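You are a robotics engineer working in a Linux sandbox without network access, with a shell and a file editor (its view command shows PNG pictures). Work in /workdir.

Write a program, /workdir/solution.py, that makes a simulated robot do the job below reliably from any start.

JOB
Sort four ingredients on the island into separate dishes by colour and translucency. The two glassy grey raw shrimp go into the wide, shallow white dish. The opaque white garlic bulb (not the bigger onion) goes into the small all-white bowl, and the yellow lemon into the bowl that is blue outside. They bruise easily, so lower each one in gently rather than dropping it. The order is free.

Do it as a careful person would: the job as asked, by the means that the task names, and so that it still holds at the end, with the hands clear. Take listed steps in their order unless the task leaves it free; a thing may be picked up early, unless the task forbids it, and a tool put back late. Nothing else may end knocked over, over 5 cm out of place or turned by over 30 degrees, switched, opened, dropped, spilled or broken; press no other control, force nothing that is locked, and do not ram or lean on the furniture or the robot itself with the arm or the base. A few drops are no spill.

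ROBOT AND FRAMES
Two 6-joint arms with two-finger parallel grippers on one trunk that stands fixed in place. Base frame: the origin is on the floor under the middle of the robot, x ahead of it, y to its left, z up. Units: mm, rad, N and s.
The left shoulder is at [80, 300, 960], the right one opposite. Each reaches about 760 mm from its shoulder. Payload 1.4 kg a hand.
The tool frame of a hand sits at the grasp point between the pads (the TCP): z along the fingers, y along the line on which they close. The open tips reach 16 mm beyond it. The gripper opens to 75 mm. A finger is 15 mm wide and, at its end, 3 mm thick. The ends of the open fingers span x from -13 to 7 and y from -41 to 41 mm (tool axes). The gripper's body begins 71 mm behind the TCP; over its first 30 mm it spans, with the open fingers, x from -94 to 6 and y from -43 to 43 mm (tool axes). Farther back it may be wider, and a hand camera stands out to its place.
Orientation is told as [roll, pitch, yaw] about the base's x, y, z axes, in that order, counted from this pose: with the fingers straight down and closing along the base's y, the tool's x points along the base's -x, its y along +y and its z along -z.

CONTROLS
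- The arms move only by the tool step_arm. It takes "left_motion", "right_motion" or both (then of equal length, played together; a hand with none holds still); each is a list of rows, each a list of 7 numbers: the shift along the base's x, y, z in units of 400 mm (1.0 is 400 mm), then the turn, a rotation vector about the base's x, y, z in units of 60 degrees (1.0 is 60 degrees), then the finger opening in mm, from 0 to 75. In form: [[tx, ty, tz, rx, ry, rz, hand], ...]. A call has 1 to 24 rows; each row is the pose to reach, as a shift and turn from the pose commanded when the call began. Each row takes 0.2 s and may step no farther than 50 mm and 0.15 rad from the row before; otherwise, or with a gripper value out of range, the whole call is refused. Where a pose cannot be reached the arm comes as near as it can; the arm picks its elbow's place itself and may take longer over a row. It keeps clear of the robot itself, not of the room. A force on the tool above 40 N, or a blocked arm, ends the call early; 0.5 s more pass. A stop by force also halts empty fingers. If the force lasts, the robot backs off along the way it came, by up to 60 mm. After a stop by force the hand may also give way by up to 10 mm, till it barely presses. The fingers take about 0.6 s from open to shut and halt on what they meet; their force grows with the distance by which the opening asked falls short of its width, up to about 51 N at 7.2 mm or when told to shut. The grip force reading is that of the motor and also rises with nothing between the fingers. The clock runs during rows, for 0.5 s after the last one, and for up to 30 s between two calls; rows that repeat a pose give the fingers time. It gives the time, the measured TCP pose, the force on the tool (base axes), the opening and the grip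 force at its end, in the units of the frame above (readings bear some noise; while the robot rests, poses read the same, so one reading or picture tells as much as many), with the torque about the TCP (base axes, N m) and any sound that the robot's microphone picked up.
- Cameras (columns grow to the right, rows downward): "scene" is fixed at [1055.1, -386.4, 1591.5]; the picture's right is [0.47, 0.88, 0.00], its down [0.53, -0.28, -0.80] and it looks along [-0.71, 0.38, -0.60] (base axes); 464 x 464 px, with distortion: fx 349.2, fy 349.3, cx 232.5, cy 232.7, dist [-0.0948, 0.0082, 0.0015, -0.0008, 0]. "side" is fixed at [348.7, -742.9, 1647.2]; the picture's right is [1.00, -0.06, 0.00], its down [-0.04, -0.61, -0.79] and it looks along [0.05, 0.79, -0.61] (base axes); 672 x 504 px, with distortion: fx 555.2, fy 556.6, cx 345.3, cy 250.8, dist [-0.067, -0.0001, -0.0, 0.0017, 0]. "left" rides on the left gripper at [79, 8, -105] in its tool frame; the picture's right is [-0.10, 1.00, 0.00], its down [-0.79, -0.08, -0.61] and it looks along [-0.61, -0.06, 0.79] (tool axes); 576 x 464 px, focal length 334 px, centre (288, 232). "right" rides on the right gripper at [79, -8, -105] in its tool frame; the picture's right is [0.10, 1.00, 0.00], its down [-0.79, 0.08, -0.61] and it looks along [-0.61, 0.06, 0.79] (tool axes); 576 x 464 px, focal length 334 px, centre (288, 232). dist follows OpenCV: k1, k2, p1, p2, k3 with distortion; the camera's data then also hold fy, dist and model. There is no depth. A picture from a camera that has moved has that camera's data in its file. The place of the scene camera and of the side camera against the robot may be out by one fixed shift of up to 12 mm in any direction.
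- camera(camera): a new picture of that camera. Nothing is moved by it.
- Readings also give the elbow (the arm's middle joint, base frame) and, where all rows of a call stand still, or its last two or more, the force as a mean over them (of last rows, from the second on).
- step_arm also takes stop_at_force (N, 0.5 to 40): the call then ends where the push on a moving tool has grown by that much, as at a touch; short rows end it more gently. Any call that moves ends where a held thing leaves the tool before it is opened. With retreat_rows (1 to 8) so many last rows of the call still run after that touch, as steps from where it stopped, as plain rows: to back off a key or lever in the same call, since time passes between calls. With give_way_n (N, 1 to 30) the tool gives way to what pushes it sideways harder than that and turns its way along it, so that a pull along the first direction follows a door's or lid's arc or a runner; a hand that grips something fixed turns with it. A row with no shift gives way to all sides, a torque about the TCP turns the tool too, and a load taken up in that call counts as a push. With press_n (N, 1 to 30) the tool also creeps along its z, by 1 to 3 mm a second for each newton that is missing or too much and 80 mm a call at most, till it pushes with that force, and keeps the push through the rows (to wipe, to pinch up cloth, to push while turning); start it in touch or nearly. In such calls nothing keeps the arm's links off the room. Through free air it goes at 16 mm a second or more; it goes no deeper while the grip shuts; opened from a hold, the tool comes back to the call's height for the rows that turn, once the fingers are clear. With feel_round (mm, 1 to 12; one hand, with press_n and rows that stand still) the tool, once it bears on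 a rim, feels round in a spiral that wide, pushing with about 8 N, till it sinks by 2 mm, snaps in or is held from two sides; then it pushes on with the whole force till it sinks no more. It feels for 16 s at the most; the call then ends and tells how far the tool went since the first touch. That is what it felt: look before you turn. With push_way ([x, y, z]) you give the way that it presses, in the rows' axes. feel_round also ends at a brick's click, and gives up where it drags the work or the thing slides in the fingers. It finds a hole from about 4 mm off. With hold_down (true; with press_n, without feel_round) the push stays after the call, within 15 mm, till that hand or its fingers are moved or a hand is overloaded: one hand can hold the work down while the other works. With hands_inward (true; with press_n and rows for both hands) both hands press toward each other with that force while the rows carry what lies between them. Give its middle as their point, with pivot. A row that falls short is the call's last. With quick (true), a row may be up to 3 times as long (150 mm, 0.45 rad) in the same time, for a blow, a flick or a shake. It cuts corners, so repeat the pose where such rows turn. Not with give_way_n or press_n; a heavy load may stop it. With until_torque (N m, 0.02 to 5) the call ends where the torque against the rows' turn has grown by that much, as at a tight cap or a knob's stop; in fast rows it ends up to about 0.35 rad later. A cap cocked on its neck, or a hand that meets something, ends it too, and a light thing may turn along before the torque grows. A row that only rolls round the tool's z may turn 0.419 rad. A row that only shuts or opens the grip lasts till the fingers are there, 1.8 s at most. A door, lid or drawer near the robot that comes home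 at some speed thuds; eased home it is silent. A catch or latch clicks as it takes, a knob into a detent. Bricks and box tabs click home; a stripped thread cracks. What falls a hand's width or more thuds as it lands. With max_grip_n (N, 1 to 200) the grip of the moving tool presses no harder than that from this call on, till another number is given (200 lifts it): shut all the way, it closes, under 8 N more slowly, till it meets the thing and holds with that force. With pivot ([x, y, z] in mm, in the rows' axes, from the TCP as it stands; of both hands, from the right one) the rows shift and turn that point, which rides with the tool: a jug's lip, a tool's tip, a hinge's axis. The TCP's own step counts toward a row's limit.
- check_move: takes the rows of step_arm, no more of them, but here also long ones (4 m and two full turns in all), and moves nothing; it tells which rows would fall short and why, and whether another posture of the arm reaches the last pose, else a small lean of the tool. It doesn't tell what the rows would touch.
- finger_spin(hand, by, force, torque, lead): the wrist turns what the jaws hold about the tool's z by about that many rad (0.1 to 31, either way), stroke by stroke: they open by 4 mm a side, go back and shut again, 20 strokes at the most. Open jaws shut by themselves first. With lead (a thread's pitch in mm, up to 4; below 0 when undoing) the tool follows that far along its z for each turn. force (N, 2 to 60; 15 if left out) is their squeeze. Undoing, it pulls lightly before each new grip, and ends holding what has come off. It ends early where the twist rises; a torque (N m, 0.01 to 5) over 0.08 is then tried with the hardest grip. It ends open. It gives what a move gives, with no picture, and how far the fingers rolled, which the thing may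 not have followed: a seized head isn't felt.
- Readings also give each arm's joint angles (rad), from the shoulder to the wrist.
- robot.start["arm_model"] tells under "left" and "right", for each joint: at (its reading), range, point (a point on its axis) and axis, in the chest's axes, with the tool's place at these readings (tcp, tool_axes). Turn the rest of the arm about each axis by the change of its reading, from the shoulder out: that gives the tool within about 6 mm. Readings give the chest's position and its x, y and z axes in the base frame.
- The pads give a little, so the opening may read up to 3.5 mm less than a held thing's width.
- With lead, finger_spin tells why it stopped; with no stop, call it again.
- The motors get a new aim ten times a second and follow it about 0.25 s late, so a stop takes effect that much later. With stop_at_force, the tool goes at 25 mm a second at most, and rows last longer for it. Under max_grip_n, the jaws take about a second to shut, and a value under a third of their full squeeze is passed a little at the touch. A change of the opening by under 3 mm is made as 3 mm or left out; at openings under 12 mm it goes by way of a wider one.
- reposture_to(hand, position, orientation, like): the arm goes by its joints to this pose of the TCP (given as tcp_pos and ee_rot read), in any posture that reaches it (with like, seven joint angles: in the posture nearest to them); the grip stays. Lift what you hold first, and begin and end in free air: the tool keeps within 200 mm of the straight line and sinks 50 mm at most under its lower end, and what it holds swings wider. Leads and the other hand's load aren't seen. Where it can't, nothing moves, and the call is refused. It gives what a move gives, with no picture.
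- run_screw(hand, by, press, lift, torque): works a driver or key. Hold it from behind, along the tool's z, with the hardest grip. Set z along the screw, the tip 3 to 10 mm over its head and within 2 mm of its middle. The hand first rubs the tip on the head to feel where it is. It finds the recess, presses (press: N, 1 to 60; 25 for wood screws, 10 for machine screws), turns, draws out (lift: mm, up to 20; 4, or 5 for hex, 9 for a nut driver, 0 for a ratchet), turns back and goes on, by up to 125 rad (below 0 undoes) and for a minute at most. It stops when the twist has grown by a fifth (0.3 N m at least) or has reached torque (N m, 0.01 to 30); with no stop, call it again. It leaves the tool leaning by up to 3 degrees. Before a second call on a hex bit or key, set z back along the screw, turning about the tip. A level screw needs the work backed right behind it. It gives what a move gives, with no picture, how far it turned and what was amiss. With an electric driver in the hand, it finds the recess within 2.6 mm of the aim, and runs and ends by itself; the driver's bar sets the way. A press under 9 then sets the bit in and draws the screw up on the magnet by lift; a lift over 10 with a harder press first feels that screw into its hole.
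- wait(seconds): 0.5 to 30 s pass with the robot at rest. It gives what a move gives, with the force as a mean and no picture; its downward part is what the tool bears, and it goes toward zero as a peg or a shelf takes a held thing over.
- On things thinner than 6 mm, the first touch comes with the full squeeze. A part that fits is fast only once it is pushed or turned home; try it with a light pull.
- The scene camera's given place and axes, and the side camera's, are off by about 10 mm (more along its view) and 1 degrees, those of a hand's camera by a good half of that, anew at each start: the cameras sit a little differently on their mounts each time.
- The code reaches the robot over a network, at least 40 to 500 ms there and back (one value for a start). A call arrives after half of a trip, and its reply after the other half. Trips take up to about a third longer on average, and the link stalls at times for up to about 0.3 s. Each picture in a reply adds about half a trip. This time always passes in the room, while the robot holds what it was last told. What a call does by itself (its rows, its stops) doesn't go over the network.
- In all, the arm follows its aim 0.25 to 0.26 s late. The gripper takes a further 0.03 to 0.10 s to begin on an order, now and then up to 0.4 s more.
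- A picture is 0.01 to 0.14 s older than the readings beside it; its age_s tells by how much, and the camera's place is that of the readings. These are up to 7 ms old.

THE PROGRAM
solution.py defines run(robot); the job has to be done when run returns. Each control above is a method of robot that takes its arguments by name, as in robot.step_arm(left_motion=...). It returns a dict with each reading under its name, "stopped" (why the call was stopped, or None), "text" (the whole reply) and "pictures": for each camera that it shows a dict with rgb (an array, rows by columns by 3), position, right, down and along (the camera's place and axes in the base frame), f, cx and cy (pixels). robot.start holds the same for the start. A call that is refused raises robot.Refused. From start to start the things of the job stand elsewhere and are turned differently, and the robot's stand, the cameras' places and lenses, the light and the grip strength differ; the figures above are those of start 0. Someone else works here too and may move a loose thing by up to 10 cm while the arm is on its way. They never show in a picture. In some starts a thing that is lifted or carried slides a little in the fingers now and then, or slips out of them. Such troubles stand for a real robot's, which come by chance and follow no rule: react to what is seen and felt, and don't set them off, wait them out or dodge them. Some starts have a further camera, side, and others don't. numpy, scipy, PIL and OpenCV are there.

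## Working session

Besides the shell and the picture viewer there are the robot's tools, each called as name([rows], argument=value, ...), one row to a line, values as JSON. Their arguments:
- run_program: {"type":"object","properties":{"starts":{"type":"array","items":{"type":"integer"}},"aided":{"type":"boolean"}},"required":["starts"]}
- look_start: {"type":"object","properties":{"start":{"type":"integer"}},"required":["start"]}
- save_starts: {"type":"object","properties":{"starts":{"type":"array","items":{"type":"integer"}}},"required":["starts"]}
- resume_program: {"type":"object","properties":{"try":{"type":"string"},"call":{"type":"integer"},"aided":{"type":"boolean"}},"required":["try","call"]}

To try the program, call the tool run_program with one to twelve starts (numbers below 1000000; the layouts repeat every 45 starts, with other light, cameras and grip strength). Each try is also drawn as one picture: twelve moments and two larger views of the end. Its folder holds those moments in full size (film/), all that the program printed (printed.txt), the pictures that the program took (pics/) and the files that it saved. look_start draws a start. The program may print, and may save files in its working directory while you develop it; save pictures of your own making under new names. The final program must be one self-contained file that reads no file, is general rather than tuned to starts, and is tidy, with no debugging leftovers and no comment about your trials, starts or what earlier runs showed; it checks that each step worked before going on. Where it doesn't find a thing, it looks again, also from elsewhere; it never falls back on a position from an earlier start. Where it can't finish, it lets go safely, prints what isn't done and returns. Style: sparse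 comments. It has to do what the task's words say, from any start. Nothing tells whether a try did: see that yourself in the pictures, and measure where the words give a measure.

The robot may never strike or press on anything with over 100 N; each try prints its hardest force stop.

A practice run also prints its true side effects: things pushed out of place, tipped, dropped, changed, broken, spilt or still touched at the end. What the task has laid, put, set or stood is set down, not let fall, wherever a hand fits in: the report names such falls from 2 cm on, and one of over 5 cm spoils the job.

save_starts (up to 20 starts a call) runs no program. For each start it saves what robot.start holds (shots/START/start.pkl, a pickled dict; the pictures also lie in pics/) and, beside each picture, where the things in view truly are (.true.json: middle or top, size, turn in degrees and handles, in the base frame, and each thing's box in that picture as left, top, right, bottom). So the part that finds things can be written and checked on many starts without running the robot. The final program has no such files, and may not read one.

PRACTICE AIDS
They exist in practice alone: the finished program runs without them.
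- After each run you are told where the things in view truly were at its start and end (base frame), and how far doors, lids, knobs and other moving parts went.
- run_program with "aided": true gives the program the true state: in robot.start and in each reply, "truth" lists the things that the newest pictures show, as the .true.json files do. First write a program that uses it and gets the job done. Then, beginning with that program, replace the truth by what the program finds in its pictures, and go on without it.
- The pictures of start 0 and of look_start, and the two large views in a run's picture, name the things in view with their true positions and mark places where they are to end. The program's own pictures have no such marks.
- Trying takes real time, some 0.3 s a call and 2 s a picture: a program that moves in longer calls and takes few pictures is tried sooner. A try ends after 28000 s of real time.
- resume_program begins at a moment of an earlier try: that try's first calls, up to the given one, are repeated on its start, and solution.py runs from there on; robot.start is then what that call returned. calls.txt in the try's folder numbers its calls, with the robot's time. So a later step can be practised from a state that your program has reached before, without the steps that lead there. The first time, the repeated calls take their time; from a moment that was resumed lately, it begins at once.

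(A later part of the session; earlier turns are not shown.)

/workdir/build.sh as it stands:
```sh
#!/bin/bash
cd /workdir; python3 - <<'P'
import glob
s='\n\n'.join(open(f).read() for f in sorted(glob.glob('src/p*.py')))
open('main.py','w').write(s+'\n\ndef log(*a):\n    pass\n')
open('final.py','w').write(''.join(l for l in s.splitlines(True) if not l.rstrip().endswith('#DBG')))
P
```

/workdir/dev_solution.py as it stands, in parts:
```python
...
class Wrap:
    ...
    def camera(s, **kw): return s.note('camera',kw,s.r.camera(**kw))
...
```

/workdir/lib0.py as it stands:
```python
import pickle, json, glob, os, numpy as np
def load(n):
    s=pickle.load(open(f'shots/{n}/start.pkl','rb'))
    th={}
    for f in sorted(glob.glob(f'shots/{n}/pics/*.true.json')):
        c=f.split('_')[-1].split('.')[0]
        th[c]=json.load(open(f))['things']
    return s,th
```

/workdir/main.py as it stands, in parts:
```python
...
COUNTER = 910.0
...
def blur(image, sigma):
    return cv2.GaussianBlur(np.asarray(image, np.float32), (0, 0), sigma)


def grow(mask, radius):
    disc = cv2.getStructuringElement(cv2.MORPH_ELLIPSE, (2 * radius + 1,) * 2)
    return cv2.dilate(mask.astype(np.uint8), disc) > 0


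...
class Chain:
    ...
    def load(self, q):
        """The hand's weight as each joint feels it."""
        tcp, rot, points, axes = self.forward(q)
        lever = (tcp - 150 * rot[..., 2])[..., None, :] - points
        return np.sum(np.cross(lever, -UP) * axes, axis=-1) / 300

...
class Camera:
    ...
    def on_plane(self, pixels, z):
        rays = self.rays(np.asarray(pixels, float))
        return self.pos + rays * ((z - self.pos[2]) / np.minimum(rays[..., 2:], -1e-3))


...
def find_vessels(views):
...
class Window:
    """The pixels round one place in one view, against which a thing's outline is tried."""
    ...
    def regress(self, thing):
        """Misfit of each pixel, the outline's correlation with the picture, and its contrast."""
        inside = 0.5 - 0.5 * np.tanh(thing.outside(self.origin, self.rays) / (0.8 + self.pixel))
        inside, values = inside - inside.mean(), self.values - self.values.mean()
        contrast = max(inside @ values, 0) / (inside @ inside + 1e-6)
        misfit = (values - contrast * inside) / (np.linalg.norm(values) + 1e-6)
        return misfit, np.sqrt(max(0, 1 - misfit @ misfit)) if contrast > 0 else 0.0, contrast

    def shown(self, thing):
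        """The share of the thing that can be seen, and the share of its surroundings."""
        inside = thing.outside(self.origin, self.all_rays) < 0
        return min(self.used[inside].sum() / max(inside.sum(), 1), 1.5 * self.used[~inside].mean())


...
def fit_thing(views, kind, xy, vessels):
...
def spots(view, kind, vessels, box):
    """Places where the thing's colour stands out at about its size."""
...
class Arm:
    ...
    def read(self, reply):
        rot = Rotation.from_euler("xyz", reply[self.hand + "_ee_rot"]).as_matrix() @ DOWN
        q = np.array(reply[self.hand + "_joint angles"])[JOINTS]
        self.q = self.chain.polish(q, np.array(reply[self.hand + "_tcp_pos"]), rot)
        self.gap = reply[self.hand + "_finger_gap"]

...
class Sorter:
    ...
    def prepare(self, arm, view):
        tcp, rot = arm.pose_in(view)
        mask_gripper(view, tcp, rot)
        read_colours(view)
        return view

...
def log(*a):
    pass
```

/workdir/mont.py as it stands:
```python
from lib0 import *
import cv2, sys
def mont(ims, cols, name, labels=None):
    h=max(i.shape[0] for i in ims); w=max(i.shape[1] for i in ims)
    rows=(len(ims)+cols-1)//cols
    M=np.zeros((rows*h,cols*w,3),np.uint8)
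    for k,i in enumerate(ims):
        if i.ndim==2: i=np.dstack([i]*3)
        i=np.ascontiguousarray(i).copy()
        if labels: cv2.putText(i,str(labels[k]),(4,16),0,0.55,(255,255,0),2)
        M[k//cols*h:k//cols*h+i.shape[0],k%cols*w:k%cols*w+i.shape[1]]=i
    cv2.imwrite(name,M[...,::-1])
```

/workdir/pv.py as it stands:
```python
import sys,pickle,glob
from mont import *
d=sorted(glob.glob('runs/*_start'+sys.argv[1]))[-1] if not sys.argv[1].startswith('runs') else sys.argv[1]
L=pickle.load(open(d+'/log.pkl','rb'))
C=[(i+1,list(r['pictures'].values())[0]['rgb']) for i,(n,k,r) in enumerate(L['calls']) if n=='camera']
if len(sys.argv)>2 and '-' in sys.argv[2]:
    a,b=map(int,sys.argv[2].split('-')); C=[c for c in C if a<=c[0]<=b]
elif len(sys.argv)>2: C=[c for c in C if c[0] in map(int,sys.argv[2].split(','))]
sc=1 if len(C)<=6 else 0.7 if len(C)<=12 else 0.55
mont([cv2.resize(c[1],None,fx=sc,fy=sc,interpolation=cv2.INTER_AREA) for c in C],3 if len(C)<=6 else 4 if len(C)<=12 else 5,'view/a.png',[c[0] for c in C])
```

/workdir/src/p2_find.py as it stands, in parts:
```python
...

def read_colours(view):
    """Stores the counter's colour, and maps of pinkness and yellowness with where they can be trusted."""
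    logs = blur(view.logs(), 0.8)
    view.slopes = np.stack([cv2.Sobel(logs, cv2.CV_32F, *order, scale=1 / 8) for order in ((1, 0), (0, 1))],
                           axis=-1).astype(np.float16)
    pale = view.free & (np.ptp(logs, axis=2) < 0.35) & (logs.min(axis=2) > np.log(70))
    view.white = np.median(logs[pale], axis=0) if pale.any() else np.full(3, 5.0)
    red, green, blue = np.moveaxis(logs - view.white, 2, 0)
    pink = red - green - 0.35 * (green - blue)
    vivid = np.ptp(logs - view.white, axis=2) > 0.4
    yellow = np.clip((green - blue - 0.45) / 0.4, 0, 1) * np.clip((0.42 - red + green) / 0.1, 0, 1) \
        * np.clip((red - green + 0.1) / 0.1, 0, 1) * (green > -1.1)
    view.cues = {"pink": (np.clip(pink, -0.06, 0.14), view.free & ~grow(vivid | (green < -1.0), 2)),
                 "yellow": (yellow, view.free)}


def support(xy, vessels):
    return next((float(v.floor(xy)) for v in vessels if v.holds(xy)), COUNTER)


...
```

```bash
cd /workdir && ls runs; ls runs/009_start14; cat runs/009_start14/log.txt | cut -c1-200
```

```text
004_start0
005_start0
006_start14
006_start17
006_start22
006_start3
006_start35
006_start37
006_start41
006_start5
006_start56
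006_start6
007_start17
008_start17
009_start14
009_start22
009_start3
009_start37
009_start41
009_start5
calls.txt
film
film.png
log.pkl
log.txt
pics
printed.txt
solution.py
  1   2.8   drive l 10 [ 303.2  297.7 1016.2] miss [ 0.  -0.7 -3.8] F [-0.7, -0.3, -2.1] gap 74.9 0.1 
  2   5.6   drive r 10 [ 306.9 -303.  1016.4] miss [ 0.   0.  -3.6] F [-1.7, 0.2, -1.5] gap 74.9 0.0 
  3   8.0   drive l 6 [ 261.9  341.6 1079.6] miss [ 1.9  1.6 -0.4] F [1.5, -1.2, 0.6] gap 74.9 0.1 
  3   8.0   drive r 6 [ 259.1 -338.7 1080.8] miss [-0.9  1.3  0.8] F [-0.7, 1.8, -0.1] gap 74.9 0.1 
  4   9.8   drive l 5 [ 278.4  320.2 1078.7] miss [-1.6  0.2 -1.3] F [-2.0, 1.1, -1.8] gap 74.9 0.1 
  4   9.8   drive r 5 [ 279.8 -320.3 1078.8] miss [-0.2 -0.3 -1.2] F [-2.3, -1.1, -2.6] gap 74.9 0.1 
  7  13.2   drive l 7 [ 263.9  438.9 1084.8] miss [-1.1 -1.1 -0.2] F [-1.2, -2.7, -3.5] gap 74.9 0.1 
  7  13.2   drive r 7 [ 262.8 -438.8 1084.3] miss [-2.2  1.2 -0.7] F [-2.2, 2.2, -3.2] gap 74.9 0.0 
 10  17.5   drive l 10 [ 282.7  218.8 1080.8] miss [ 2.7 -1.2  0.8] F [2.6, 0.3, 3.2] gap 74.9 0.0 
 10  17.5   drive r 10 [ 279.4 -218.4 1081.1] miss [-0.6  1.6  1.1] F [2.3, -0.2, 2.4] gap 74.9 0.2 
 13  20.9   drive l 6 [ 288.8  121.5 1077.6] miss [-1.2  1.5 -2.4] F [-1.5, 2.3, -4.0] gap 74.9 0.0 
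 13  20.9   drive r 6 [ 290.2 -120.1 1079.2] miss [ 0.2 -0.1 -0.8] F [-2.6, -4.5, -5.1] gap 74.9 0.1 
 16  24.6   drive l 6 [ 378.   120.6 1101.2] miss [-2.   0.6  1.2] F [-0.6, 0.1, -2.2] gap 74.9 0.0 
 16  24.6   drive r 6 [ 378.6 -118.6 1100. ] miss [-1.4  1.4  0. ] F [-4.3, -1.6, -3.9] gap 74.9 0.1 
 19  28.6   drive l 6 [ 382.7  227.8 1099.4] miss [ 2.7 -2.2 -0.6] F [3.0, -1.5, 2.3] gap 74.9 0.0 
 19  28.6   drive r 6 [ 381.4 -225.9 1098.7] miss [ 1.4  4.1 -1.3] F [5.5, 4.0, 4.2] gap 74.9 0.1 
 22  32.6   drive l 6 [ 381.8  337.7 1108. ] miss [ 1.8 -2.3 -2. ] F [2.5, -0.3, 3.0] gap 74.9 0.2 
 22  32.6   drive r 6 [ 380.2 -336.9 1107.7] miss [ 0.2  3.1 -2.3] F [3.3, 1.2, 2.9] gap 74.9 0.0 
 25  36.2   drive l 6 [ 476.5  301.7 1100.2] miss [-3.5  1.7  0.2] F [-10.0, 1.3, -6.6] gap 74.9 0.1 
 25  36.2   drive r 6 [ 478.2 -301.2 1100.2] miss [-1.8 -1.2  0.2] F [-4.9, -0.5, -4.4] gap 74.9 0.0 
 28  40.1   drive l 7 [ 478.8  163.8 1100.1] miss [-1.2  3.8  0.1] F [-7.6, 3.8, -7.1] gap 74.9 0.1 
 28  40.1   drive r 7 [ 480.  -162.7 1103.2] miss [-0.  -2.7  3.2] F [-5.5, -2.3, -4.1] gap 74.9 0.0 
 31  45.5   drive l 14 [ 262.5  341.  1080.7] miss [2.5 1.  0.7] F [2.4, -0.2, 1.9] gap 74.9 0.0 
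 31  45.5   drive r 14 [ 263.7 -341.2 1080.3] miss [ 3.7 -1.2  0.3] F [1.7, 2.1, 1.1] gap 74.9 0.1 
 31  45.5 shrimp [([459.0, -156.0], 0.88), ([421.0, 187.0], 0.86)]
 31  45.5 garlic [([456.0, -326.0], 0.92)]
 31  45.5 lemon [([562.0, 184.0], 0.92)]
 31  45.5 vessels {'white bowl': ([629.6, -233.7], 0.89), 'blue bowl': ([789.1, 219.9], 0.79), 'dish': ([527.6, -4.9], 0.79)} jars [[545.0, -483.0]]
 31  45.5 == shrimp right [ 459. -156.  916.]
 31  45.5   grip [ 450.7 -153.7  928.5] [  0. -10.  77.] 4.2
 32  66.3   drive r 14 [ 434.7 -173.7 1041.2] miss [-1.3 -2.4  1.2] F [-2.7, -1.1, -2.2] gap 74.9 0.0 
 33  66.3   spot shrimp [([0.1, -1.8, 0.0], 13, 1, 0.88)]
 33  66.3   grip [ 451.1 -150.   928.5] [  0. -10.  70.] 6.7
 34  69.5   drive r 5 [ 451.1 -155.8  963.5] miss [ 1.  -3.2  3.2] F [-1.1, -2.0, 0.6] gap 74.9 0.0 
 35  69.5   spot shrimp [([-0.7, 0.4, 0.0], 0, 0, 0.83)]
 35  69.5   grip [ 450.4 -149.6  928.5] [  0. -10.  70.] 5.8
 36  71.9   drive r 3 [ 450.3 -153.9  961. ] miss [ 0.9 -1.7  0.7] F [-1.0, -2.0, -0.9] gap 47.9 0.2 
 36  71.9   crept [ 0.9 -1.7  0.7]
 37  74.4   drive r 8 [ 451.  -151.8  936.1] miss [ 0.5 -2.   3.7] F [2.4, -0.9, 0.6] gap 47.9 0.1 
 38  75.8   drive r 3 [ 451.6 -149.6  933. ] miss [ 1.5 -1.   5.1] F [1.6, -0.4, 1.9] gap 47.9 0.1 
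 39  77.3   drive r 3 [ 449.6 -150.1  928. ] miss [ 0.3 -1.5  2.9] F [-5.2, -2.1, -1.9] gap 47.9 0.1 
 39  77.3   crept [-0.8 -0.5 -0.5]
 40  80.8   drive r 3 [ 449.9 -149.7  928.1] miss [ 0.6 -1.2  2.9] F [-4.0, -2.5, -0.6] gap 18.6 3.7 
 41  83.0   drive r 7 [ 448.5 -152.3  957.1] miss [-1.  -0.1 -3.3] F [0.2, -0.8, -1.4] gap 18.6 3.2 
 42  86.5   drive r 13 [ 506.2  -12.1 1027.8] miss [ 0.6 -2.1  0.8] F [2.4, 0.5, 2.0] gap 18.6 3.8 
 43  86.5   rim dish [1.8 3.4] 0.73
 43  86.5   release [506.8 -51.7 936.1] [-20.  -60.   14.2] [  0. -16.  32.] 2.7
 44  89.8   drive r 6 [500.7 -53.  993.9] miss [-0.9  1.7  3.8] F [-5.7, -3.0, -2.8] gap 18.6 4.0 
 45  91.2   drive r 3 [501.2 -54.9 985.8] miss [-1.   0.8 -2. ] F [-7.7, -4.1, -3.8] gap 18.6 4.0 
 45  91.2   crept [-0.4 -0.2 -4.3]
 46  91.2   rim dish [-3.7 -3.7] 0.53
 47  95.3   drive r 11 [504.8 -52.6 940.6] miss [-1.6 -0.6  0.8] F [-5.3, -2.2, -2.0] gap 18.6 4.2 
 48  96.8   drive r 3 [507.7 -51.3 941.4] miss [0.5 0.4 4.7] F [-5.5, -2.3, -2.3] gap 18.6 3.7 
 49  98.3   drive r 3 [506.9 -51.5 933.7] miss [0.4 0.6 0.5] F [3.4, 2.5, 2.4] gap 18.6 4.0 
 49  98.3   crept [ 0.4  0.4 -2. ]
 50 100.0   drive r 3 [506.2 -51.5 937.8] miss [-0.3  0.6  4.6] F [-6.9, -2.8, -1.5] gap 30.8 0.1 
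 51 102.4   drive r 8 [500.6 -54.6 980.4] miss [-0.8  0.2 -9.3] F [1.7, 0.5, -0.5] gap 30.8 0.1 
 52 104.9   drive r 8 [ 409.4 -105.8 1106.8] miss [ 3.6  2.2 -3.2] F [3.3, 0.9, 2.0] gap 74.9 0.2 
 53 104.9   spot shrimp [([-5.0, 1.0, 0.7], -4, 1, 0.92)]
 53 104.9 == shrimp left [421. 187. 916.]
 54 109.6   drive r 14 [ 258.5 -340.  1081. ] miss [-1.5  0.   1. ] F [2.6, -0.3, 3.8] gap 74.9 0.1 
 54 109.6   grip [411.9 189.6 928.5] [  0. -10. -79.] 4.6
 55 113.4   drive l 14 [ 390.3  208.7 1040.6] miss [-1.   2.5  0.6] F [-5.9, 2.9, -3.4] gap 74.9 0.1 
 56 113.4   spot shrimp []
 57 117.7   drive l 12 [ 306.9  214.  1108.8] miss [ 2.6 -1.5 -1.2] F [2.7, 0.3, 2.6] gap 74.9 0.0 
 58 117.7   spot shrimp [([0.6, -0.0, 0.0], 13, 1, 0.84)]
 58 117.7   grip [412.2 187.5 928.5] [ -0. -10. -66.] 5.5
 59 122.0   drive l 10 [411.7 192.3 961. ] miss [0.5 2.2 0.6] F [-6.8, 1.9, -3.3] gap 74.9 0.0 
 60 122.0   spot shrimp []
 61 125.4   drive l 7 [ 410.4  193.8 1034.6] miss [-0.1 -0.1 -5.4] F [2.7, -1.1, 0.5] gap 74.9 0.1 
 62 128.2   drive l 10 [ 306.7  214.  1108.3] miss [ 1.8 -1.4 -1.7] F [3.4, -0.4, 3.8] gap 74.9 0.2 
 63 128.2   spot shrimp [([-0.7, -0.0, 0.0], -5, 1, 0.84)]
 63 128.2   grip [411.6 188.3 928.5] [  0. -10. -71.] 4.7
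 64 132.5   drive l 11 [410.6 193.  962.2] miss [-0.1  2.   1.9] F [-3.2, 1.3, -1.1] gap 74.9 0.0 
 65 132.5   spot shrimp [([2.2, 1.2, 0.0], 15, 0, 0.62)]
 65 132.5   grip [413.9 187.1 928.5] [ -0. -10. -56.] 5.1
 66 136.0   drive l 5 [410.2 188.1 960.7] miss [-2.2 -1.3  0.4] F [-1.4, 0.3, 0.0] gap 74.9 0.2 
 67 136.0   spot shrimp []
 68 139.3   drive l 7 [ 410.4  189.6 1035. ] miss [ 1.6 -0.6 -5. ] F [7.2, -2.4, 3.6] gap 74.9 0.1 
 69 141.8   drive l 8 [ 308.4  214.7 1109.3] miss [ 2.1 -1.4 -0.7] F [3.0, -0.6, 2.6] gap 74.9 0.0 
 70 141.8   spot shrimp [([-2.0, -1.0, 0.0], -16, 1, 0.84)]
 70 141.8   grip [414.6 182.  928.5] [  0. -10. -52.] 5.3
 71 145.7   drive l 9 [411.1 186.3 961.3] miss [-1.8  2.2  1. ] F [-4.2, 2.1, -2.4] gap 74.9 0.1 
 72 145.7   spot shrimp [([0.6, 0.0, 0.0], 5, 1, 0.8)]
 72 145.7   grip [415.7 181.4 928.5] [  0. -10. -46.] 5.0
 73 148.5   drive l 3 [411.9 184.3 961.6] miss [-1.9  0.8  1.2] F [-2.8, 1.0, 0.5] gap 47.9 0.2 
 73 148.5   crept [-1.9  0.8  1.2]
 74 150.8   drive l 7 [417.1 182.3 937.6] miss [1.4 0.7 5.2] F [-1.1, 0.2, 2.3] gap 47.9 0.0 
 75 152.3   drive l 3 [416.1 181.9 931.3] miss [1.3 0.8 4.3] F [0.8, -0.8, 1.7] gap 47.9 0.0 
 76 153.7   drive l 3 [415.5 180.9 929.7] miss [0.9 0.1 4.4] F [1.4, -0.3, 2.8] gap 47.9 0.1 
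 77 155.2   drive l 3 [414.6 181.7 927.2] miss [-0.1  0.5  2.7] F [2.1, -0.4, 1.8] gap 47.9 0.1 
 77 155.2   crept [-1.1  0.3 -1.2]
 78 158.9   drive l 3 [414.8 182.1 925.7] miss [0.1 1.  1.1] F [-1.7, 0.1, 0.8] gap 15.2 6.0 
 79 161.2   drive l 7 [412.1 183.6 952.7] miss [-1.7  0.2 -7.7] F [0.6, -0.4, -1.8] gap 15.2 6.2 
 80 165.1   drive l 15 [ 497.     6.7 1029.3] miss [-0.9  3.1  2.3] F [-2.3, 2.1, -0.8] gap 15.2 6.1 
 81 165.1   rim dish [ 4.2 -0.5] 0.75
 81 165.1   release [503.1  28.8 936.8] [-20.  40.  18.] [  0. -24. -33.] 6.1
 82 167.9   drive l 5 [498.6  30.5 993.3] miss [ 0.6 -1.5  2.6] F [3.7, -3.0, 2.0] gap 15.2 5.5 
 82 167.9   crept [ 0.6 -1.5  2.6]
 83 167.9   rim dish [-1.4  0.5] 0.55
 84 171.8   drive l 11 [503.4  28.1 948.7] miss [ 0.5 -0.6  8.3] F [-1.3, -0.3, 0.9] gap 15.2 5.8 
 85 173.4   drive l 3 [502.1  28.5 936.8] miss [-0.4 -0.7  3.8] F [7.7, -4.9, 2.7] gap 15.2 5.7 
 85 173.4   crept [-0.9 -0.2  0.5]
 86 175.0   drive l 3 [502.2  28.8 936.3] miss [-0.3 -0.4  3.3] F [1.5, -1.2, 2.1] gap 27.0 0.0 
 87 177.5   drive l 8 [499.8  30.6 986.5] miss [ 2.  -1.2 -3.7] F [3.7, -2.0, 1.2] gap 27.0 0.1 
 88 180.2   drive l 9 [ 383.6   99.9 1100.6] miss [ 0.3  0.7 -9.4] F [2.3, -0.8, -0.8] gap 74.9 0.1 
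 89 180.2   spot shrimp [([24.6, -116.6, -5.5], -90, 1, 0.93), ([26.1, -14.1, -5.5], 11, 1, 0.85)]
 89 180.2 == garlic right [ 456. -326.  931.]
 90 185.2   drive l 13 [ 262.6  339.8 1079.5] miss [ 2.6 -0.2 -0.5] F [3.6, -1.4, 3.5] gap 74.9 0.1 
 90 185.2   grip [ 452.9 -326.   931.4] [  0. -20.   0.] 2.2
 91 187.9   drive r 9 [ 427.1 -319.5 1042.3] miss [-3.4 -0.9  2.3] F [-1.6, -1.3, 0.4] gap 74.9 0.1 
 92 187.9   spot garlic [([2.0, -2.1, 0.0], 0, 1, 0.91)]
 92 187.9   grip [ 455.  -328.1  931.4] [  0. -20.   0.] 2.2
 93 190.9   drive r 5 [ 446.8 -326.7  988.1] miss [0.9 1.4 5.5] F [1.4, 1.1, 2.6] gap 74.9 0.1 
 94 190.9   spot garlic [([-1.1, -0.3, 0.0], 0, 0, 0.9)]
 94 190.9   grip [ 453.9 -328.4  931.4] [  0. -20.   0.] 2.3
 95 193.2   drive r 3 [ 444.5 -326.2  984.3] miss [-0.3  2.2  1.7] F [2.3, 0.5, 2.1] gap 74.9 0.1 
 95 193.2   crept [-0.3  2.2  1.7]
 96 196.2   drive r 11 [ 453.4 -326.6  940.7] miss [-0.1  1.8  5.3] F [0.4, 0.9, 1.1] gap 74.9 0.0 
 97 197.8   drive r 3 [ 454.4 -327.8  934.8] miss [0.6 1.7 5. ] F [-0.6, 1.1, 2.0] gap 74.9 0.1 
 98 199.3   drive r 3 [ 453.3 -328.6  931. ] miss [-0.2  1.3  3.2] F [-0.7, 0.5, 0.2] gap 74.9 0.1 
 98 199.3   crept [-0.6 -0.2 -0.4]
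 99 202.1   drive r 3 [ 453.6 -328.9  930.9] miss [0.2 1.  3.1] F [-2.9, 0.2, 0.4] gap 55.5 8.8 
100 204.9   drive r 10 [ 444.2 -327.7  977.9] miss [-0.6  0.7 -4.7] F [3.2, 1.1, -1.0] gap 55.5 8.4 
101 208.4   drive r 13 [ 594.8 -231.8 1053.6] miss [-0.9 -1.6  1.6] F [7.0, 1.3, 3.7] gap 55.5 8.3 
102 208.4   rim white bowl [-0.2 -0.6] 0.85
102 208.4   release [ 630.5 -234.1  940.9] [ 4.   0.5 31.7] [ -0. -33.   7.] 2.1
103 211.7   drive r 5 [ 621. -233. 1019.] miss [-3.6  1.8  1.1] F [-8.0, -0.4, -3.6] gap 55.5 8.2 
104 213.1   drive r 3 [ 623.5 -234.8 1018.9] miss [-3.2  1.2  1.7] F [-5.1, 0.0, -2.5] gap 55.5 8.9 
104 213.1   crept [-1.1  0.   1. ]
105 213.1   rim white bowl [-2.1 -0. ] 0.77
106 217.9   drive r 15 [ 628.9 -233.6  948.8] miss [-1.5  0.5  3.7] F [1.5, 0.9, 1.5] gap 55.5 8.8 
107 219.3   drive r 3 [ 629.4 -233.4  942.3] miss [-1.9  1.   1.8] F [5.2, 0.0, 1.9] gap 55.5 8.6 
108 220.8   drive r 3 [ 629.9 -233.9  941.2] miss [-2.   0.9  1.5] F [-4.0, 0.2, -1.8] gap 55.5 9.2 
108 220.8   crept [-0.5  0.2  0.1]
109 222.3   drive r 3 [ 630.1 -234.   942.9] miss [-1.8  0.8  3.2] F [-6.6, -1.4, -1.8] gap 64.2 0.0 
110 225.4   drive r 11 [ 625.8 -234.4 1013.3] miss [ 1.4  0.4 -4.8] F [7.2, 0.9, 3.0] gap 64.2 0.0 
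111 227.9   drive r 8 [ 510.8 -243.2 1105.1] miss [ 2.1 -2.7 -4.9] F [6.1, 0.2, 3.8] gap 74.9 0.1 
112 227.9   spot garlic [([2.6, 2.4, -3.0], -7, 0, 0.84)]
112 227.9 == lemon left [562. 184. 938.]
113 232.2   drive r 12 [ 260.2 -340.2 1081.5] miss [ 0.2 -0.2  1.5] F [1.9, 1.4, 2.3] gap 74.9 0.0 
113 232.2   grip [568.2 185.3 944.2] [  0. -30.  12.] 3.0
114 236.1   drive l 15 [ 519.2  168.5 1046.7] miss [-1.7  1.2  6.7] F [1.0, 0.9, 2.4] gap 74.9 0.1 
115 236.1   spot lemon [([1.2, -0.4, 0.0], 1, 0, 0.91)]
115 236.1   grip [569.4 185.  944.2] [ -0. -30.  13.] 3.1
116 239.0   drive l 4 [ 553.7  182.  1003.2] miss [-1.8  0.1  5.9] F [-2.4, -0.5, -0.2] gap 74.9 0.1 
117 239.0   spot lemon [([0.1, 0.2, 0.0], 0, 1, 0.92)]
117 239.0   grip [569.5 185.2 944.2] [  0. -30.  13.] 3.0
118 241.5   drive l 3 [ 554.6  181.6 1002.4] miss [-1.  -0.6  5. ] F [-1.6, 0.3, 0.1] gap 74.9 0.1 
119 243.0   drive l 3 [555.9 181.8 998.9] miss [-0.3 -0.7  4.7] F [2.6, -1.3, 2.2] gap 74.9 0.1 
119 243.0   crept [ 0.3 -0.3  1.6]
120 246.0   drive l 11 [568.9 183.  955.4] miss [ 0.  -1.9  7.2] F [0.0, -0.6, 1.4] gap 74.9 0.1 
121 247.5   drive l 3 [568.8 185.6 944.5] miss [-0.3 -0.7  3. ] F [-7.2, 1.2, -1.6] gap 74.9 0.1 
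121 247.5   crept [-0.7  0.4  0.3]
122 250.2   drive l 3 [568.7 185.6 941.9] miss [-0.4 -0.7  0.5] F [-0.3, -0.4, 0.6] gap 55.1 8.6 
123 253.0   drive l 10 [554.8 183.5 982.5] miss [ -0.8   1.3 -14.9] F [-8.2, 4.2, -5.8] gap 55.5 8.9 
124 255.9   drive l 10 [ 672.1  223.3 1042.8] miss [-4.2 -1.  -9.2] F [6.0, -1.0, 1.8] gap 55.5 8.7 
125 255.9   rim blue bowl not seen 0.0
125 255.9   release [759.9 223.1 982.8] [-31.8   3.5  66.3] [ -0. -69.  -6.] 34.7
126 259.5   drive l 7 [ 748.8  224.5 1028.7] miss [-5.2  0.7 -7.6] F [-11.3, 0.2, -2.2] gap 55.5 9.0 
127 260.9   drive l 3 [ 752.8  223.  1029.6] miss [ -4.1  -0.3 -11.3] F [-5.3, 0.1, -1.8] gap 55.5 8.3 
127 260.9   crept [-1.2 -0.7 -6.7]
128 260.9   rim blue bowl not seen 0.0
129 265.1   drive l 12 [760.  222.9 991.2] miss [ 0.3 -0.2  4.4] F [10.5, -0.8, 1.3] gap 55.1 8.5 
130 266.7   drive l 3 [763.4 222.4 986.3] miss [ 3.8 -0.9  4.6] F [-3.3, 0.5, -2.0] gap 55.1 9.1 
131 268.2   drive l 3 [762.6 221.9 987.9] miss [ 5.1 -1.7  8.2] F [0.6, 0.1, -0.7] gap 55.1 8.5 
132 269.7   drive l 3 [760.5 223.1 988.5] miss [ 4.9 -1.2 11.9] F [8.4, -2.1, 1.9] gap 55.1 8.5 
133 271.2   drive l 3 [761.7 223.3 986.8] miss [ 6.4 -1.1 13.5] F [-1.2, 0.4, -0.1] gap 55.1 9.0 
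134 272.7   drive l 3 [759.6 223.2 987.1] miss [ 5.4 -1.  16.2] F [-3.7, 0.3, -1.2] gap 55.1 8.7 
134 272.7   crept [-0.4  0.2  4.3]
135 274.6   drive l 3 [756.6 223.2 982.8] miss [ 2.4 -1.  11.9] F [-1.3, -0.2, 0.8] gap 64.2 0.0 
136 277.4   drive l 9 [ 753.   223.  1015.5] miss [ -0.9  -0.7 -20.8] F [4.5, -0.8, -1.6] gap 64.2 0.1 
137 280.5   drive l 11 [ 571.1  237.4 1103.4] miss [ 4.3  1.  -6.6] F [4.7, 0.5, 2.1] gap 74.9 0.2 
138 280.5   spot lemon [([35.1, -1.1, -25.0], 1, 0, 0.82)]
139 285.0   drive l 14 [ 263.7  339.3 1081.4] miss [ 3.7 -0.7  1.4] F [1.2, -0.8, 2.6] gap 74.9 0.0 
```

```bash
cd /workdir && python3 pv.py 14 56,60,65,67,81,89
```

```text
(no output)
```

View /workdir/view/a.png

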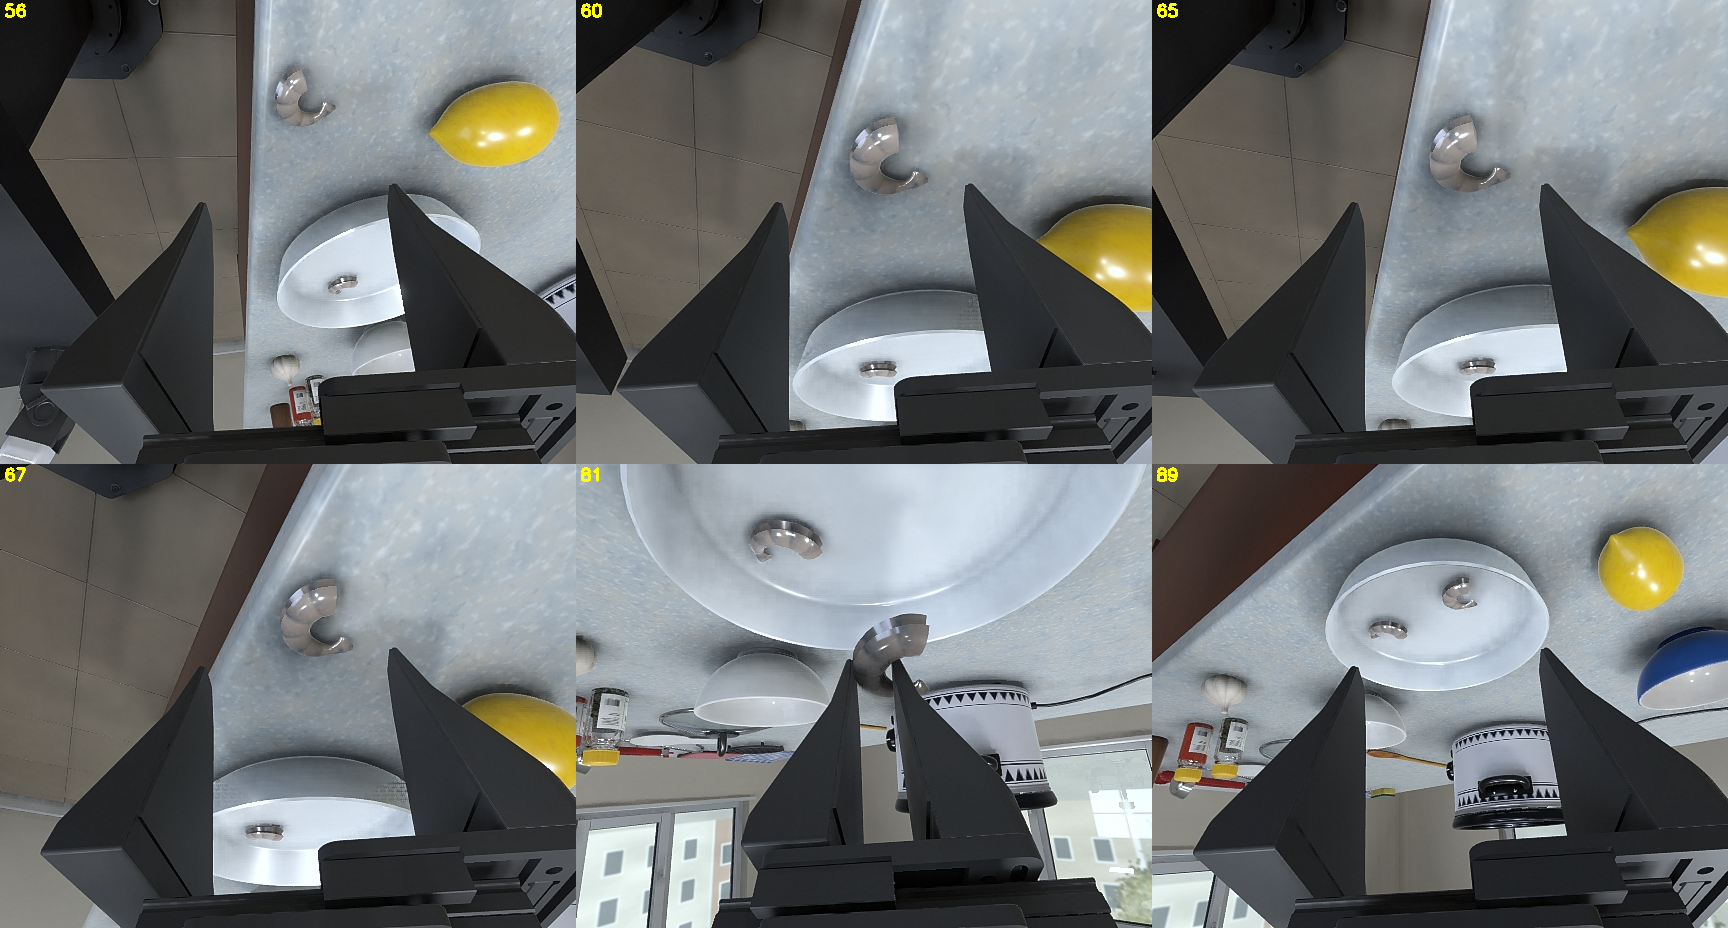

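```bash
cd /workdir && cat > rp.py <<'E'
"""Rebuild the views of a run from its log."""
import sys,pickle,glob,numpy as np,cv2
import main as M
np.set_printoptions(suppress=True,linewidth=200)
class R:
    def __init__(s,name):
        s.dir=sorted(glob.glob('runs/*_start'+str(name)))[-1] if not str(name).startswith('runs') else name
        s.L=L=pickle.load(open(s.dir+'/log.pkl','rb'))
        class Rob: start=L['start']
        s.S=S=M.Sorter(Rob)
        S.atlas.unknowns=L['unknowns'][:38]
        s.arms={a.hand:a for a in S.arms}
        for a in S.arms: a.lens,a.tip_shift=L['tips'][a.hand]
        s.views={}; s.truth={}; s.q={}; k=0
        for i,(n,kw,r) in enumerate(L['calls']):
            if n=='camera':
                a=s.arms[kw['camera']]
                v=a.view(r['pictures'][a.hand]); v.camera=L['cams'][k][1]; v.matched=L['cams'][k][2]; k+=1
                s.views[i+1]=v
            else:
                for a in S.arms: a.read(r)
            s.q[i+1]={a.hand:a.q for a in S.arms}
            if 'truth' in r: s.truth[i+1]=r['truth']
    def view(s,i):
        v=s.views[i]
        if not hasattr(v,'cues'): s.S.prepare(s.arms[v.hand],v)
        return v
    def vessels(s):
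        return M.find_vessels([s.view(i) for i in sorted(s.views)[:18]])
E
cat > t1.py <<'E'
from rp import *
r=R(14); V=list(r.vessels().values())
print(r.L['start']['truth'][0])
for i in (56,58,60,65,67,72):
    v=r.view(i); print(i,v.white,v.matched)
    box=np.array([[281,47],[561,327.]])
    for xy in M.spots(v,'shrimp',V,box):
        t=M.fit_thing([v],'shrimp',xy,V)
        if t is None: print('  ',xy,None); continue
        w=M.Window(v,'shrimp',t.pos,V)
        print('  ',xy,t.pos.round(),np.degrees(t.yaw).round(),t.rot[2,2].round(),w.shown(t),w.regress(t)[1:])
im=[]
for i in (56,60,65,67):
    v=r.view(i); c,u=v.cues['pink']; im.append(np.uint8(np.dstack([(c+0.06)/0.2*255]*2+[np.where(u,(c+0.06)/0.2*255,128)])))
from mont import mont
mont(im,2,'view/a.png',[56,60,65,67])
E
python3 t1.py
```

```text
{'name': 'garlic bulb', 'centre': [454.0, -326.0, 936.0], 'size': [56.0, 56.0, 51.0], 'yaw': -158.0, 'tilt': 0, 'foot_top_z': [910.0, 961.0]}
56 [5.007677 5.069154 5.1093  ] 126
   [382.5  45. ] [377.  57. 916.] -78.0 1.0 1.0 (np.float64(0.3746510455404134), np.float64(0.06559616922892544))
   [382.5 107.5] [377. 116. 916.] -83.0 1.0 1.0 (np.float64(0.36935063344398067), np.float64(0.0632714393146829))
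   [382.5 145. ] [377. 154. 916.] -81.0 1.0 1.0 (np.float64(0.3753050743721528), np.float64(0.06297718769739936))
   [382.5  82.5] [377.  94. 916.] -75.0 1.0 1.0 (np.float64(0.36125985282483586), np.float64(0.06368218259234457))
   [382.5 205. ] [376. 199. 916.] -64.0 1.0 0.9627906976744186 (np.float64(0.44272570794748717), np.float64(0.05772771260725317))
58 [5.194174  5.2506995 5.279712 ] 330
   [412.5 187.5] [422. 188. 916.] 127.0 1.0 1.0 (np.float64(0.8422574454018243), np.float64(0.06519824229096467))
   [492.5  45. ] [486.  28. 922.] 91.0 -1.0 0.522754491017964 (np.float64(0.3366331793026499), np.float64(0.0021039860300134904))
   [505. 210.] [518. 212. 916.] -157.0 -1.0 1.0 (np.float64(0.595952129322099), np.float64(0.01252729845988528))
   [530.   72.5] None
60 [4.898406  4.961718  5.0006795] 139
   [385. 150.] [375. 161. 916.] -56.0 1.0 0.784 (np.float64(0.26251189921778945), np.float64(0.03886515831969663))
   [417.5 185. ] [423. 189. 916.] 139.0 1.0 1.0 (np.float64(0.4705047646031288), np.float64(0.05889757076891938))
   [382.5 245. ] [374. 231. 916.] 49.0 -1.0 0.6996981891348089 (np.float64(0.37038371030325257), np.float64(0.04101339849124219))
   [507.5 212.5] [521. 213. 916.] -167.0 -1.0 0.8504977029096479 (np.float64(0.5831535033630179), np.float64(0.013588385895614908))
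   [440.  132.5] None
65 [4.9152994 4.9791546 5.017752 ] 93
   [417.5 185. ] [423. 189. 916.] 141.0 1.0 0.9863481228668942 (np.float64(0.622390175469352), np.float64(0.06194630944860621))
   [385.  107.5] [378. 138. 916.] 63.0 -1.0 0.7070707070707071 (np.float64(0.2220914948399887), np.float64(0.027427903005258877))
   [382.5 140. ] None
   [382.5 245. ] [375. 227. 916.] 58.0 -1.0 0.7655440414507773 (np.float64(0.3658204994458527), np.float64(0.03093972581695561))
   [390.  80.] [379. 123. 916.] -74.0 1.0 0.4662576687116564 (np.float64(0.20133004480370922), np.float64(0.029121272434035447))
67 [4.8558636 4.906593  4.9444947] 118
   [377.5 157.5] [372. 166. 916.] 57.0 -1.0 1.0 (np.float64(0.5014527927011448), np.float64(0.08273183326342351))
   [377.5 210. ] [372. 196. 916.] 62.0 -1.0 0.9166666666666666 (np.float64(0.4885556733166769), np.float64(0.07697921060512253))
   [415.  187.5] None
   [505.  212.5] [521. 213. 916.] -171.0 -1.0 0.9058064516129032 (np.float64(0.5755440923119017), np.float64(0.013428775155088894))
   [440. 135.] None
72 [4.8808126 4.9360166 4.983575 ] 84
   [375. 200.] [369. 184. 916.] 61.0 -1.0 0.8321513002364066 (np.float64(0.5109947593337232), np.float64(0.08477847873875342))
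   [377.5 137.5] [370. 150. 916.] 64.0 -1.0 0.9482758620689655 (np.float64(0.5004689345271893), np.float64(0.08423695464777471))
   [415.  187.5] [422. 188. 916.] 132.0 1.0 1.0 (np.float64(0.7881469982353532), np.float64(0.06774273036123112))
   [505. 210.] [517. 211. 916.] -140.0 -1.0 0.7030567685589519 (np.float64(0.5274471539167465), np.float64(0.013854189304008058))
   [440. 135.] None
```

View /workdir/view/a.png

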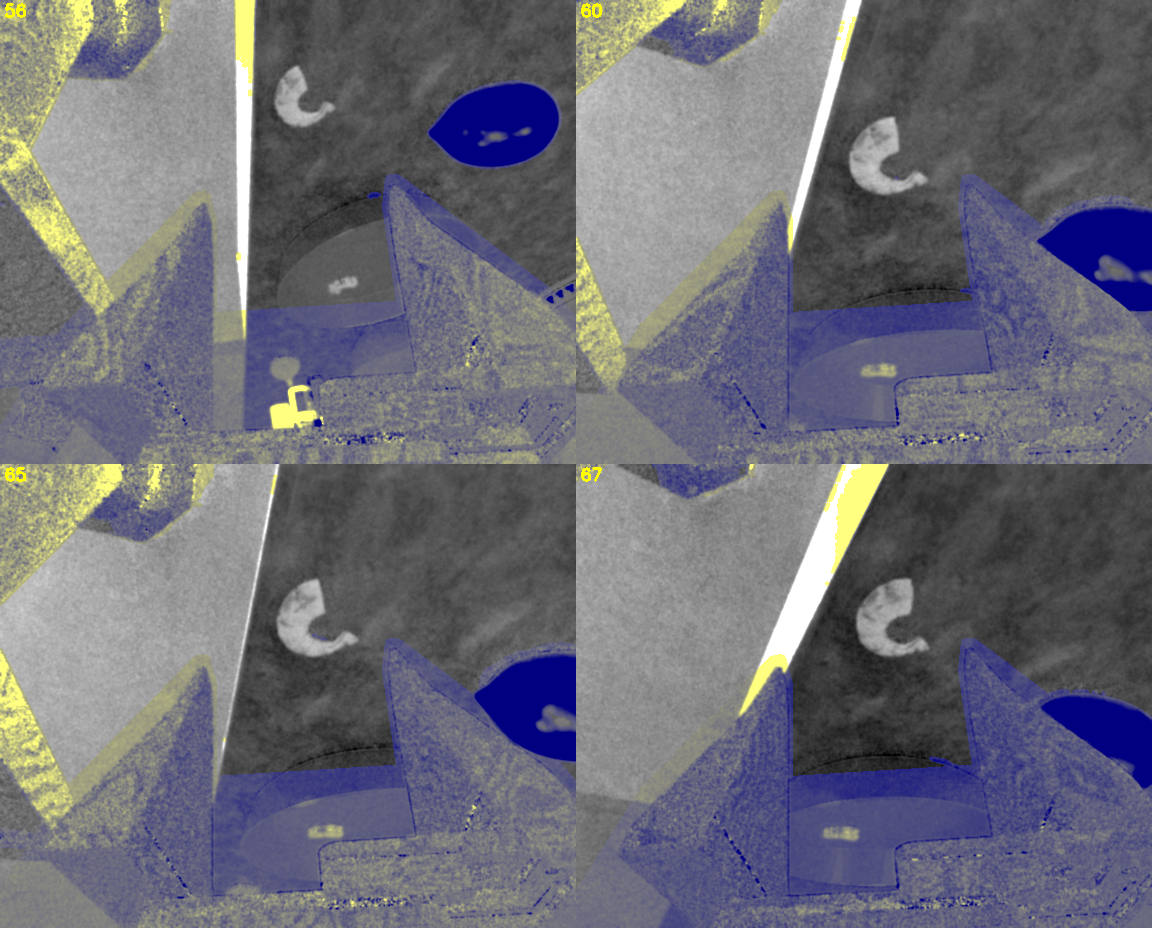

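```bash
cd /workdir && python3 - <<'P'
s=open('src/p2_find.py').read()
old=s[s.index('def read_colours(view):'):s.index('def support(')]
new='''def wide_patches(view, mask):
    """The connected parts of the mask that are far longer than any ingredient."""
    wide = np.zeros(mask.shape, np.uint8)
    for outline in cv2.findContours(mask.astype(np.uint8), cv2.RETR_EXTERNAL, cv2.CHAIN_APPROX_SIMPLE)[0]:
        middle, radius = cv2.minEnclosingCircle(outline)
        if radius > 8:
            spot = view.camera.on_plane(middle, COUNTER + 15)
            if 2 * radius * ((spot - view.camera.pos) @ view.camera.rot[:, 2]) / view.camera.focal > 115:
                cv2.drawContours(wide, [outline], 0, 1, cv2.FILLED)
    return mask & (wide > 0)


def read_colours(view):
    """Stores the counter's colour, and maps of pinkness and yellowness with where they can be trusted."""
    logs = blur(view.logs(), 0.8)
    view.slopes = np.stack([cv2.Sobel(logs, cv2.CV_32F, *order, scale=1 / 8) for order in ((1, 0), (0, 1))],
                           axis=-1).astype(np.float16)
    pale = view.free & (np.ptp(logs, axis=2) < 0.35) & (logs.min(axis=2) > np.log(70))
    spots = view.camera.on_plane(np.indices(pale.shape)[::-1].transpose(1, 2, 0), COUNTER)
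    on_top = pale & (spots[..., 0] > 400) & (np.linalg.norm(spots[..., :2], axis=2) < 1000)
    view.white = np.median(logs[on_top if on_top.sum() > 2000 else view.free], axis=0)
    red, green, blue = np.moveaxis(logs - view.white, 2, 0)
    pink = red - green - 0.35 * (green - blue)
    vivid = np.ptp(logs - view.white, axis=2) > 0.4
    foreign = vivid | (green < -1.0) | wide_patches(view, view.free & (blur(pink, 1.0) > 0.045))
    yellow = np.clip((green - blue - 0.45) / 0.4, 0, 1) * np.clip((0.42 - red + green) / 0.1, 0, 1) \\
        * np.clip((red - green + 0.1) / 0.1, 0, 1) * (green > -1.1)
    view.cues = {"pink": (np.clip(pink, -0.06, 0.14), view.free & ~grow(foreign, 2)), "yellow": (yellow, view.free)}


'''
open('src/p2_find.py','w').write(s.replace(old,new))
P
./build.sh; python3 t1.py; python3 - <<'P'
import pickle
L=pickle.load(open('/workdir/runs/009_start14/log.pkl','rb'))
for t in L['start']['truth']: print(t)
P
```

```text
{'name': 'garlic bulb', 'centre': [454.0, -326.0, 936.0], 'size': [56.0, 56.0, 51.0], 'yaw': -158.0, 'tilt': 0, 'foot_top_z': [910.0, 961.0]}
56 [5.114546  5.1727214 5.2080383] 126
   [417.5 182.5] [423. 189. 916.] 139.0 1.0 1.0 (np.float64(0.8457720009026444), np.float64(0.06868361976220545))
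   [492.5  45. ] None
   [510.  212.5] [519. 212. 916.] -147.0 -1.0 1.0 (np.float64(0.5954810133902221), np.float64(0.013777347744855978))
58 [5.2198534 5.27545   5.305896 ] 330
   [412.5 187.5] [422. 188. 916.] 127.0 1.0 1.0 (np.float64(0.8422949496653853), np.float64(0.06520246888887717))
   [492.5  45. ] [486.  28. 922.] 91.0 -1.0 0.522754491017964 (np.float64(0.33663461896997443), np.float64(0.0021040096152587875))
   [505. 210.] [518. 212. 916.] -157.0 -1.0 1.0 (np.float64(0.5959519108676484), np.float64(0.012527286621895879))
   [530.   72.5] None
60 [5.1196504 5.176805  5.2146893] 139
   [417.5 185. ] [423. 189. 916.] 139.0 1.0 0.9763513513513513 (np.float64(0.8046307077942878), np.float64(0.06888978141530859))
   [507.5 212.5] [521. 213. 916.] -167.0 -1.0 0.8329506314580941 (np.float64(0.5994528931685688), np.float64(0.013797251121143378))
   [440.  132.5] None
65 [5.1288877 5.182345  5.212909 ] 93
   [417.5 185. ] [423. 189. 916.] 140.0 1.0 0.9689655172413794 (np.float64(0.808543536205369), np.float64(0.06850396434801595))
   [507.5 212.5] [517. 207. 916.] 50.0 1.0 0.848993288590604 (np.float64(0.607068609843288), np.float64(0.013663902525546596))
   [440.  132.5] None
67 [5.121296  5.1774263 5.2148466] 118
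   [417.5 185. ] [423. 189. 916.] 140.0 1.0 0.9700996677740864 (np.float64(0.8047197598908269), np.float64(0.0692337726175274))
   [505.  212.5] [521. 213. 916.] -171.0 -1.0 0.8880051590713672 (np.float64(0.5893804387625016), np.float64(0.013513178685840703))
   [440. 135.] None
72 [5.136629  5.1941895 5.2286806] 84
   [417.5 185. ] [423. 189. 916.] 137.0 1.0 0.9612903225806452 (np.float64(0.8154990288665624), np.float64(0.06941292844919844))
   [505. 210.] [517. 211. 916.] -141.0 -1.0 0.7030567685589519 (np.float64(0.5304798744098204), np.float64(0.013907743717331245))
   [440. 135.] None
{'name': 'garlic bulb', 'centre': [454.0, -326.0, 936.0], 'size': [56.0, 56.0, 51.0], 'yaw': -158.0, 'tilt': 0, 'foot_top_z': [910.0, 961.0]}
{'name': 'cereal bowl', 'centre': [622.0, -230.0, 944.0], 'size': [150.0, 148.0, 68.0], 'yaw': -73.0, 'tilt': 0, 'foot_top_z': [910.0, 978.0]}
{'name': 'lemon', 'centre': [553.0, 186.0, 938.0], 'size': [84.0, 58.0, 57.0], 'yaw': 16.0, 'tilt': 0, 'foot_top_z': [910.0, 967.0]}
{'name': 'cereal bowl', 'centre': [780.0, 224.0, 944.0], 'size': [150.0, 148.0, 68.0], 'yaw': 152.0, 'tilt': 0, 'foot_top_z': [910.0, 978.0]}
{'name': 'peeled shrimp', 'centre': [454.0, -156.0, 916.0], 'size': [48.0, 31.0, 13.0], 'yaw': 118.0, 'tilt': 4, 'foot_top_z': [907.0, 924.0]}
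{'name': 'shrimp dish', 'centre': [520.0, 0.0, 932.0], 'size': [224.0, 224.0, 43.0], 'yaw': 180.0, 'tilt': 0, 'foot_top_z': [910.0, 953.0]}
{'name': 'peeled shrimp', 'centre': [414.0, 190.0, 916.0], 'size': [46.0, 31.0, 13.0], 'yaw': 138.0, 'tilt': 4, 'foot_top_z': [907.0, 924.0]}
{'name': 'oregano jar', 'centre': [540.0, -480.0, 960.0], 'size': [43.0, 43.0, 100.0], 'yaw': 90.0, 'tilt': 0, 'foot_top_z': [910.0, 1010.0]}
{'name': 'lid', 'centre': [540.0, -480.0, 1004.0], 'size': [39.0, 39.0, 18.0], 'yaw': 90.0, 'tilt': 0, 'foot_top_z': [995.0, 1013.0]}
{'name': 'paprika jar', 'centre': [510.0, -550.0, 960.0], 'size': [43.0, 43.0, 100.0], 'yaw': 90.0, 'tilt': 0, 'foot_top_z': [910.0, 1010.0]}
{'name': 'lid', 'centre': [510.0, -550.0, 1004.0], 'size': [39.0, 39.0, 18.0], 'yaw': 90.0, 'tilt': 0, 'foot_top_z': [995.0, 1013.0]}
{'name': 'salt shaker', 'centre': [530.0, -620.0, 954.0], 'size': [42.0, 42.0, 88.0], 'yaw': 90.0, 'tilt': 0, 'foot_top_z': [910.0, 998.0]}
{'name': 'pepper mill', 'centre': [480.0, -700.0, 1000.0], 'size': [56.0, 56.0, 180.0], 'yaw': 90.0, 'tilt': 0, 'foot_top_z': [910.0, 1090.0]}
```

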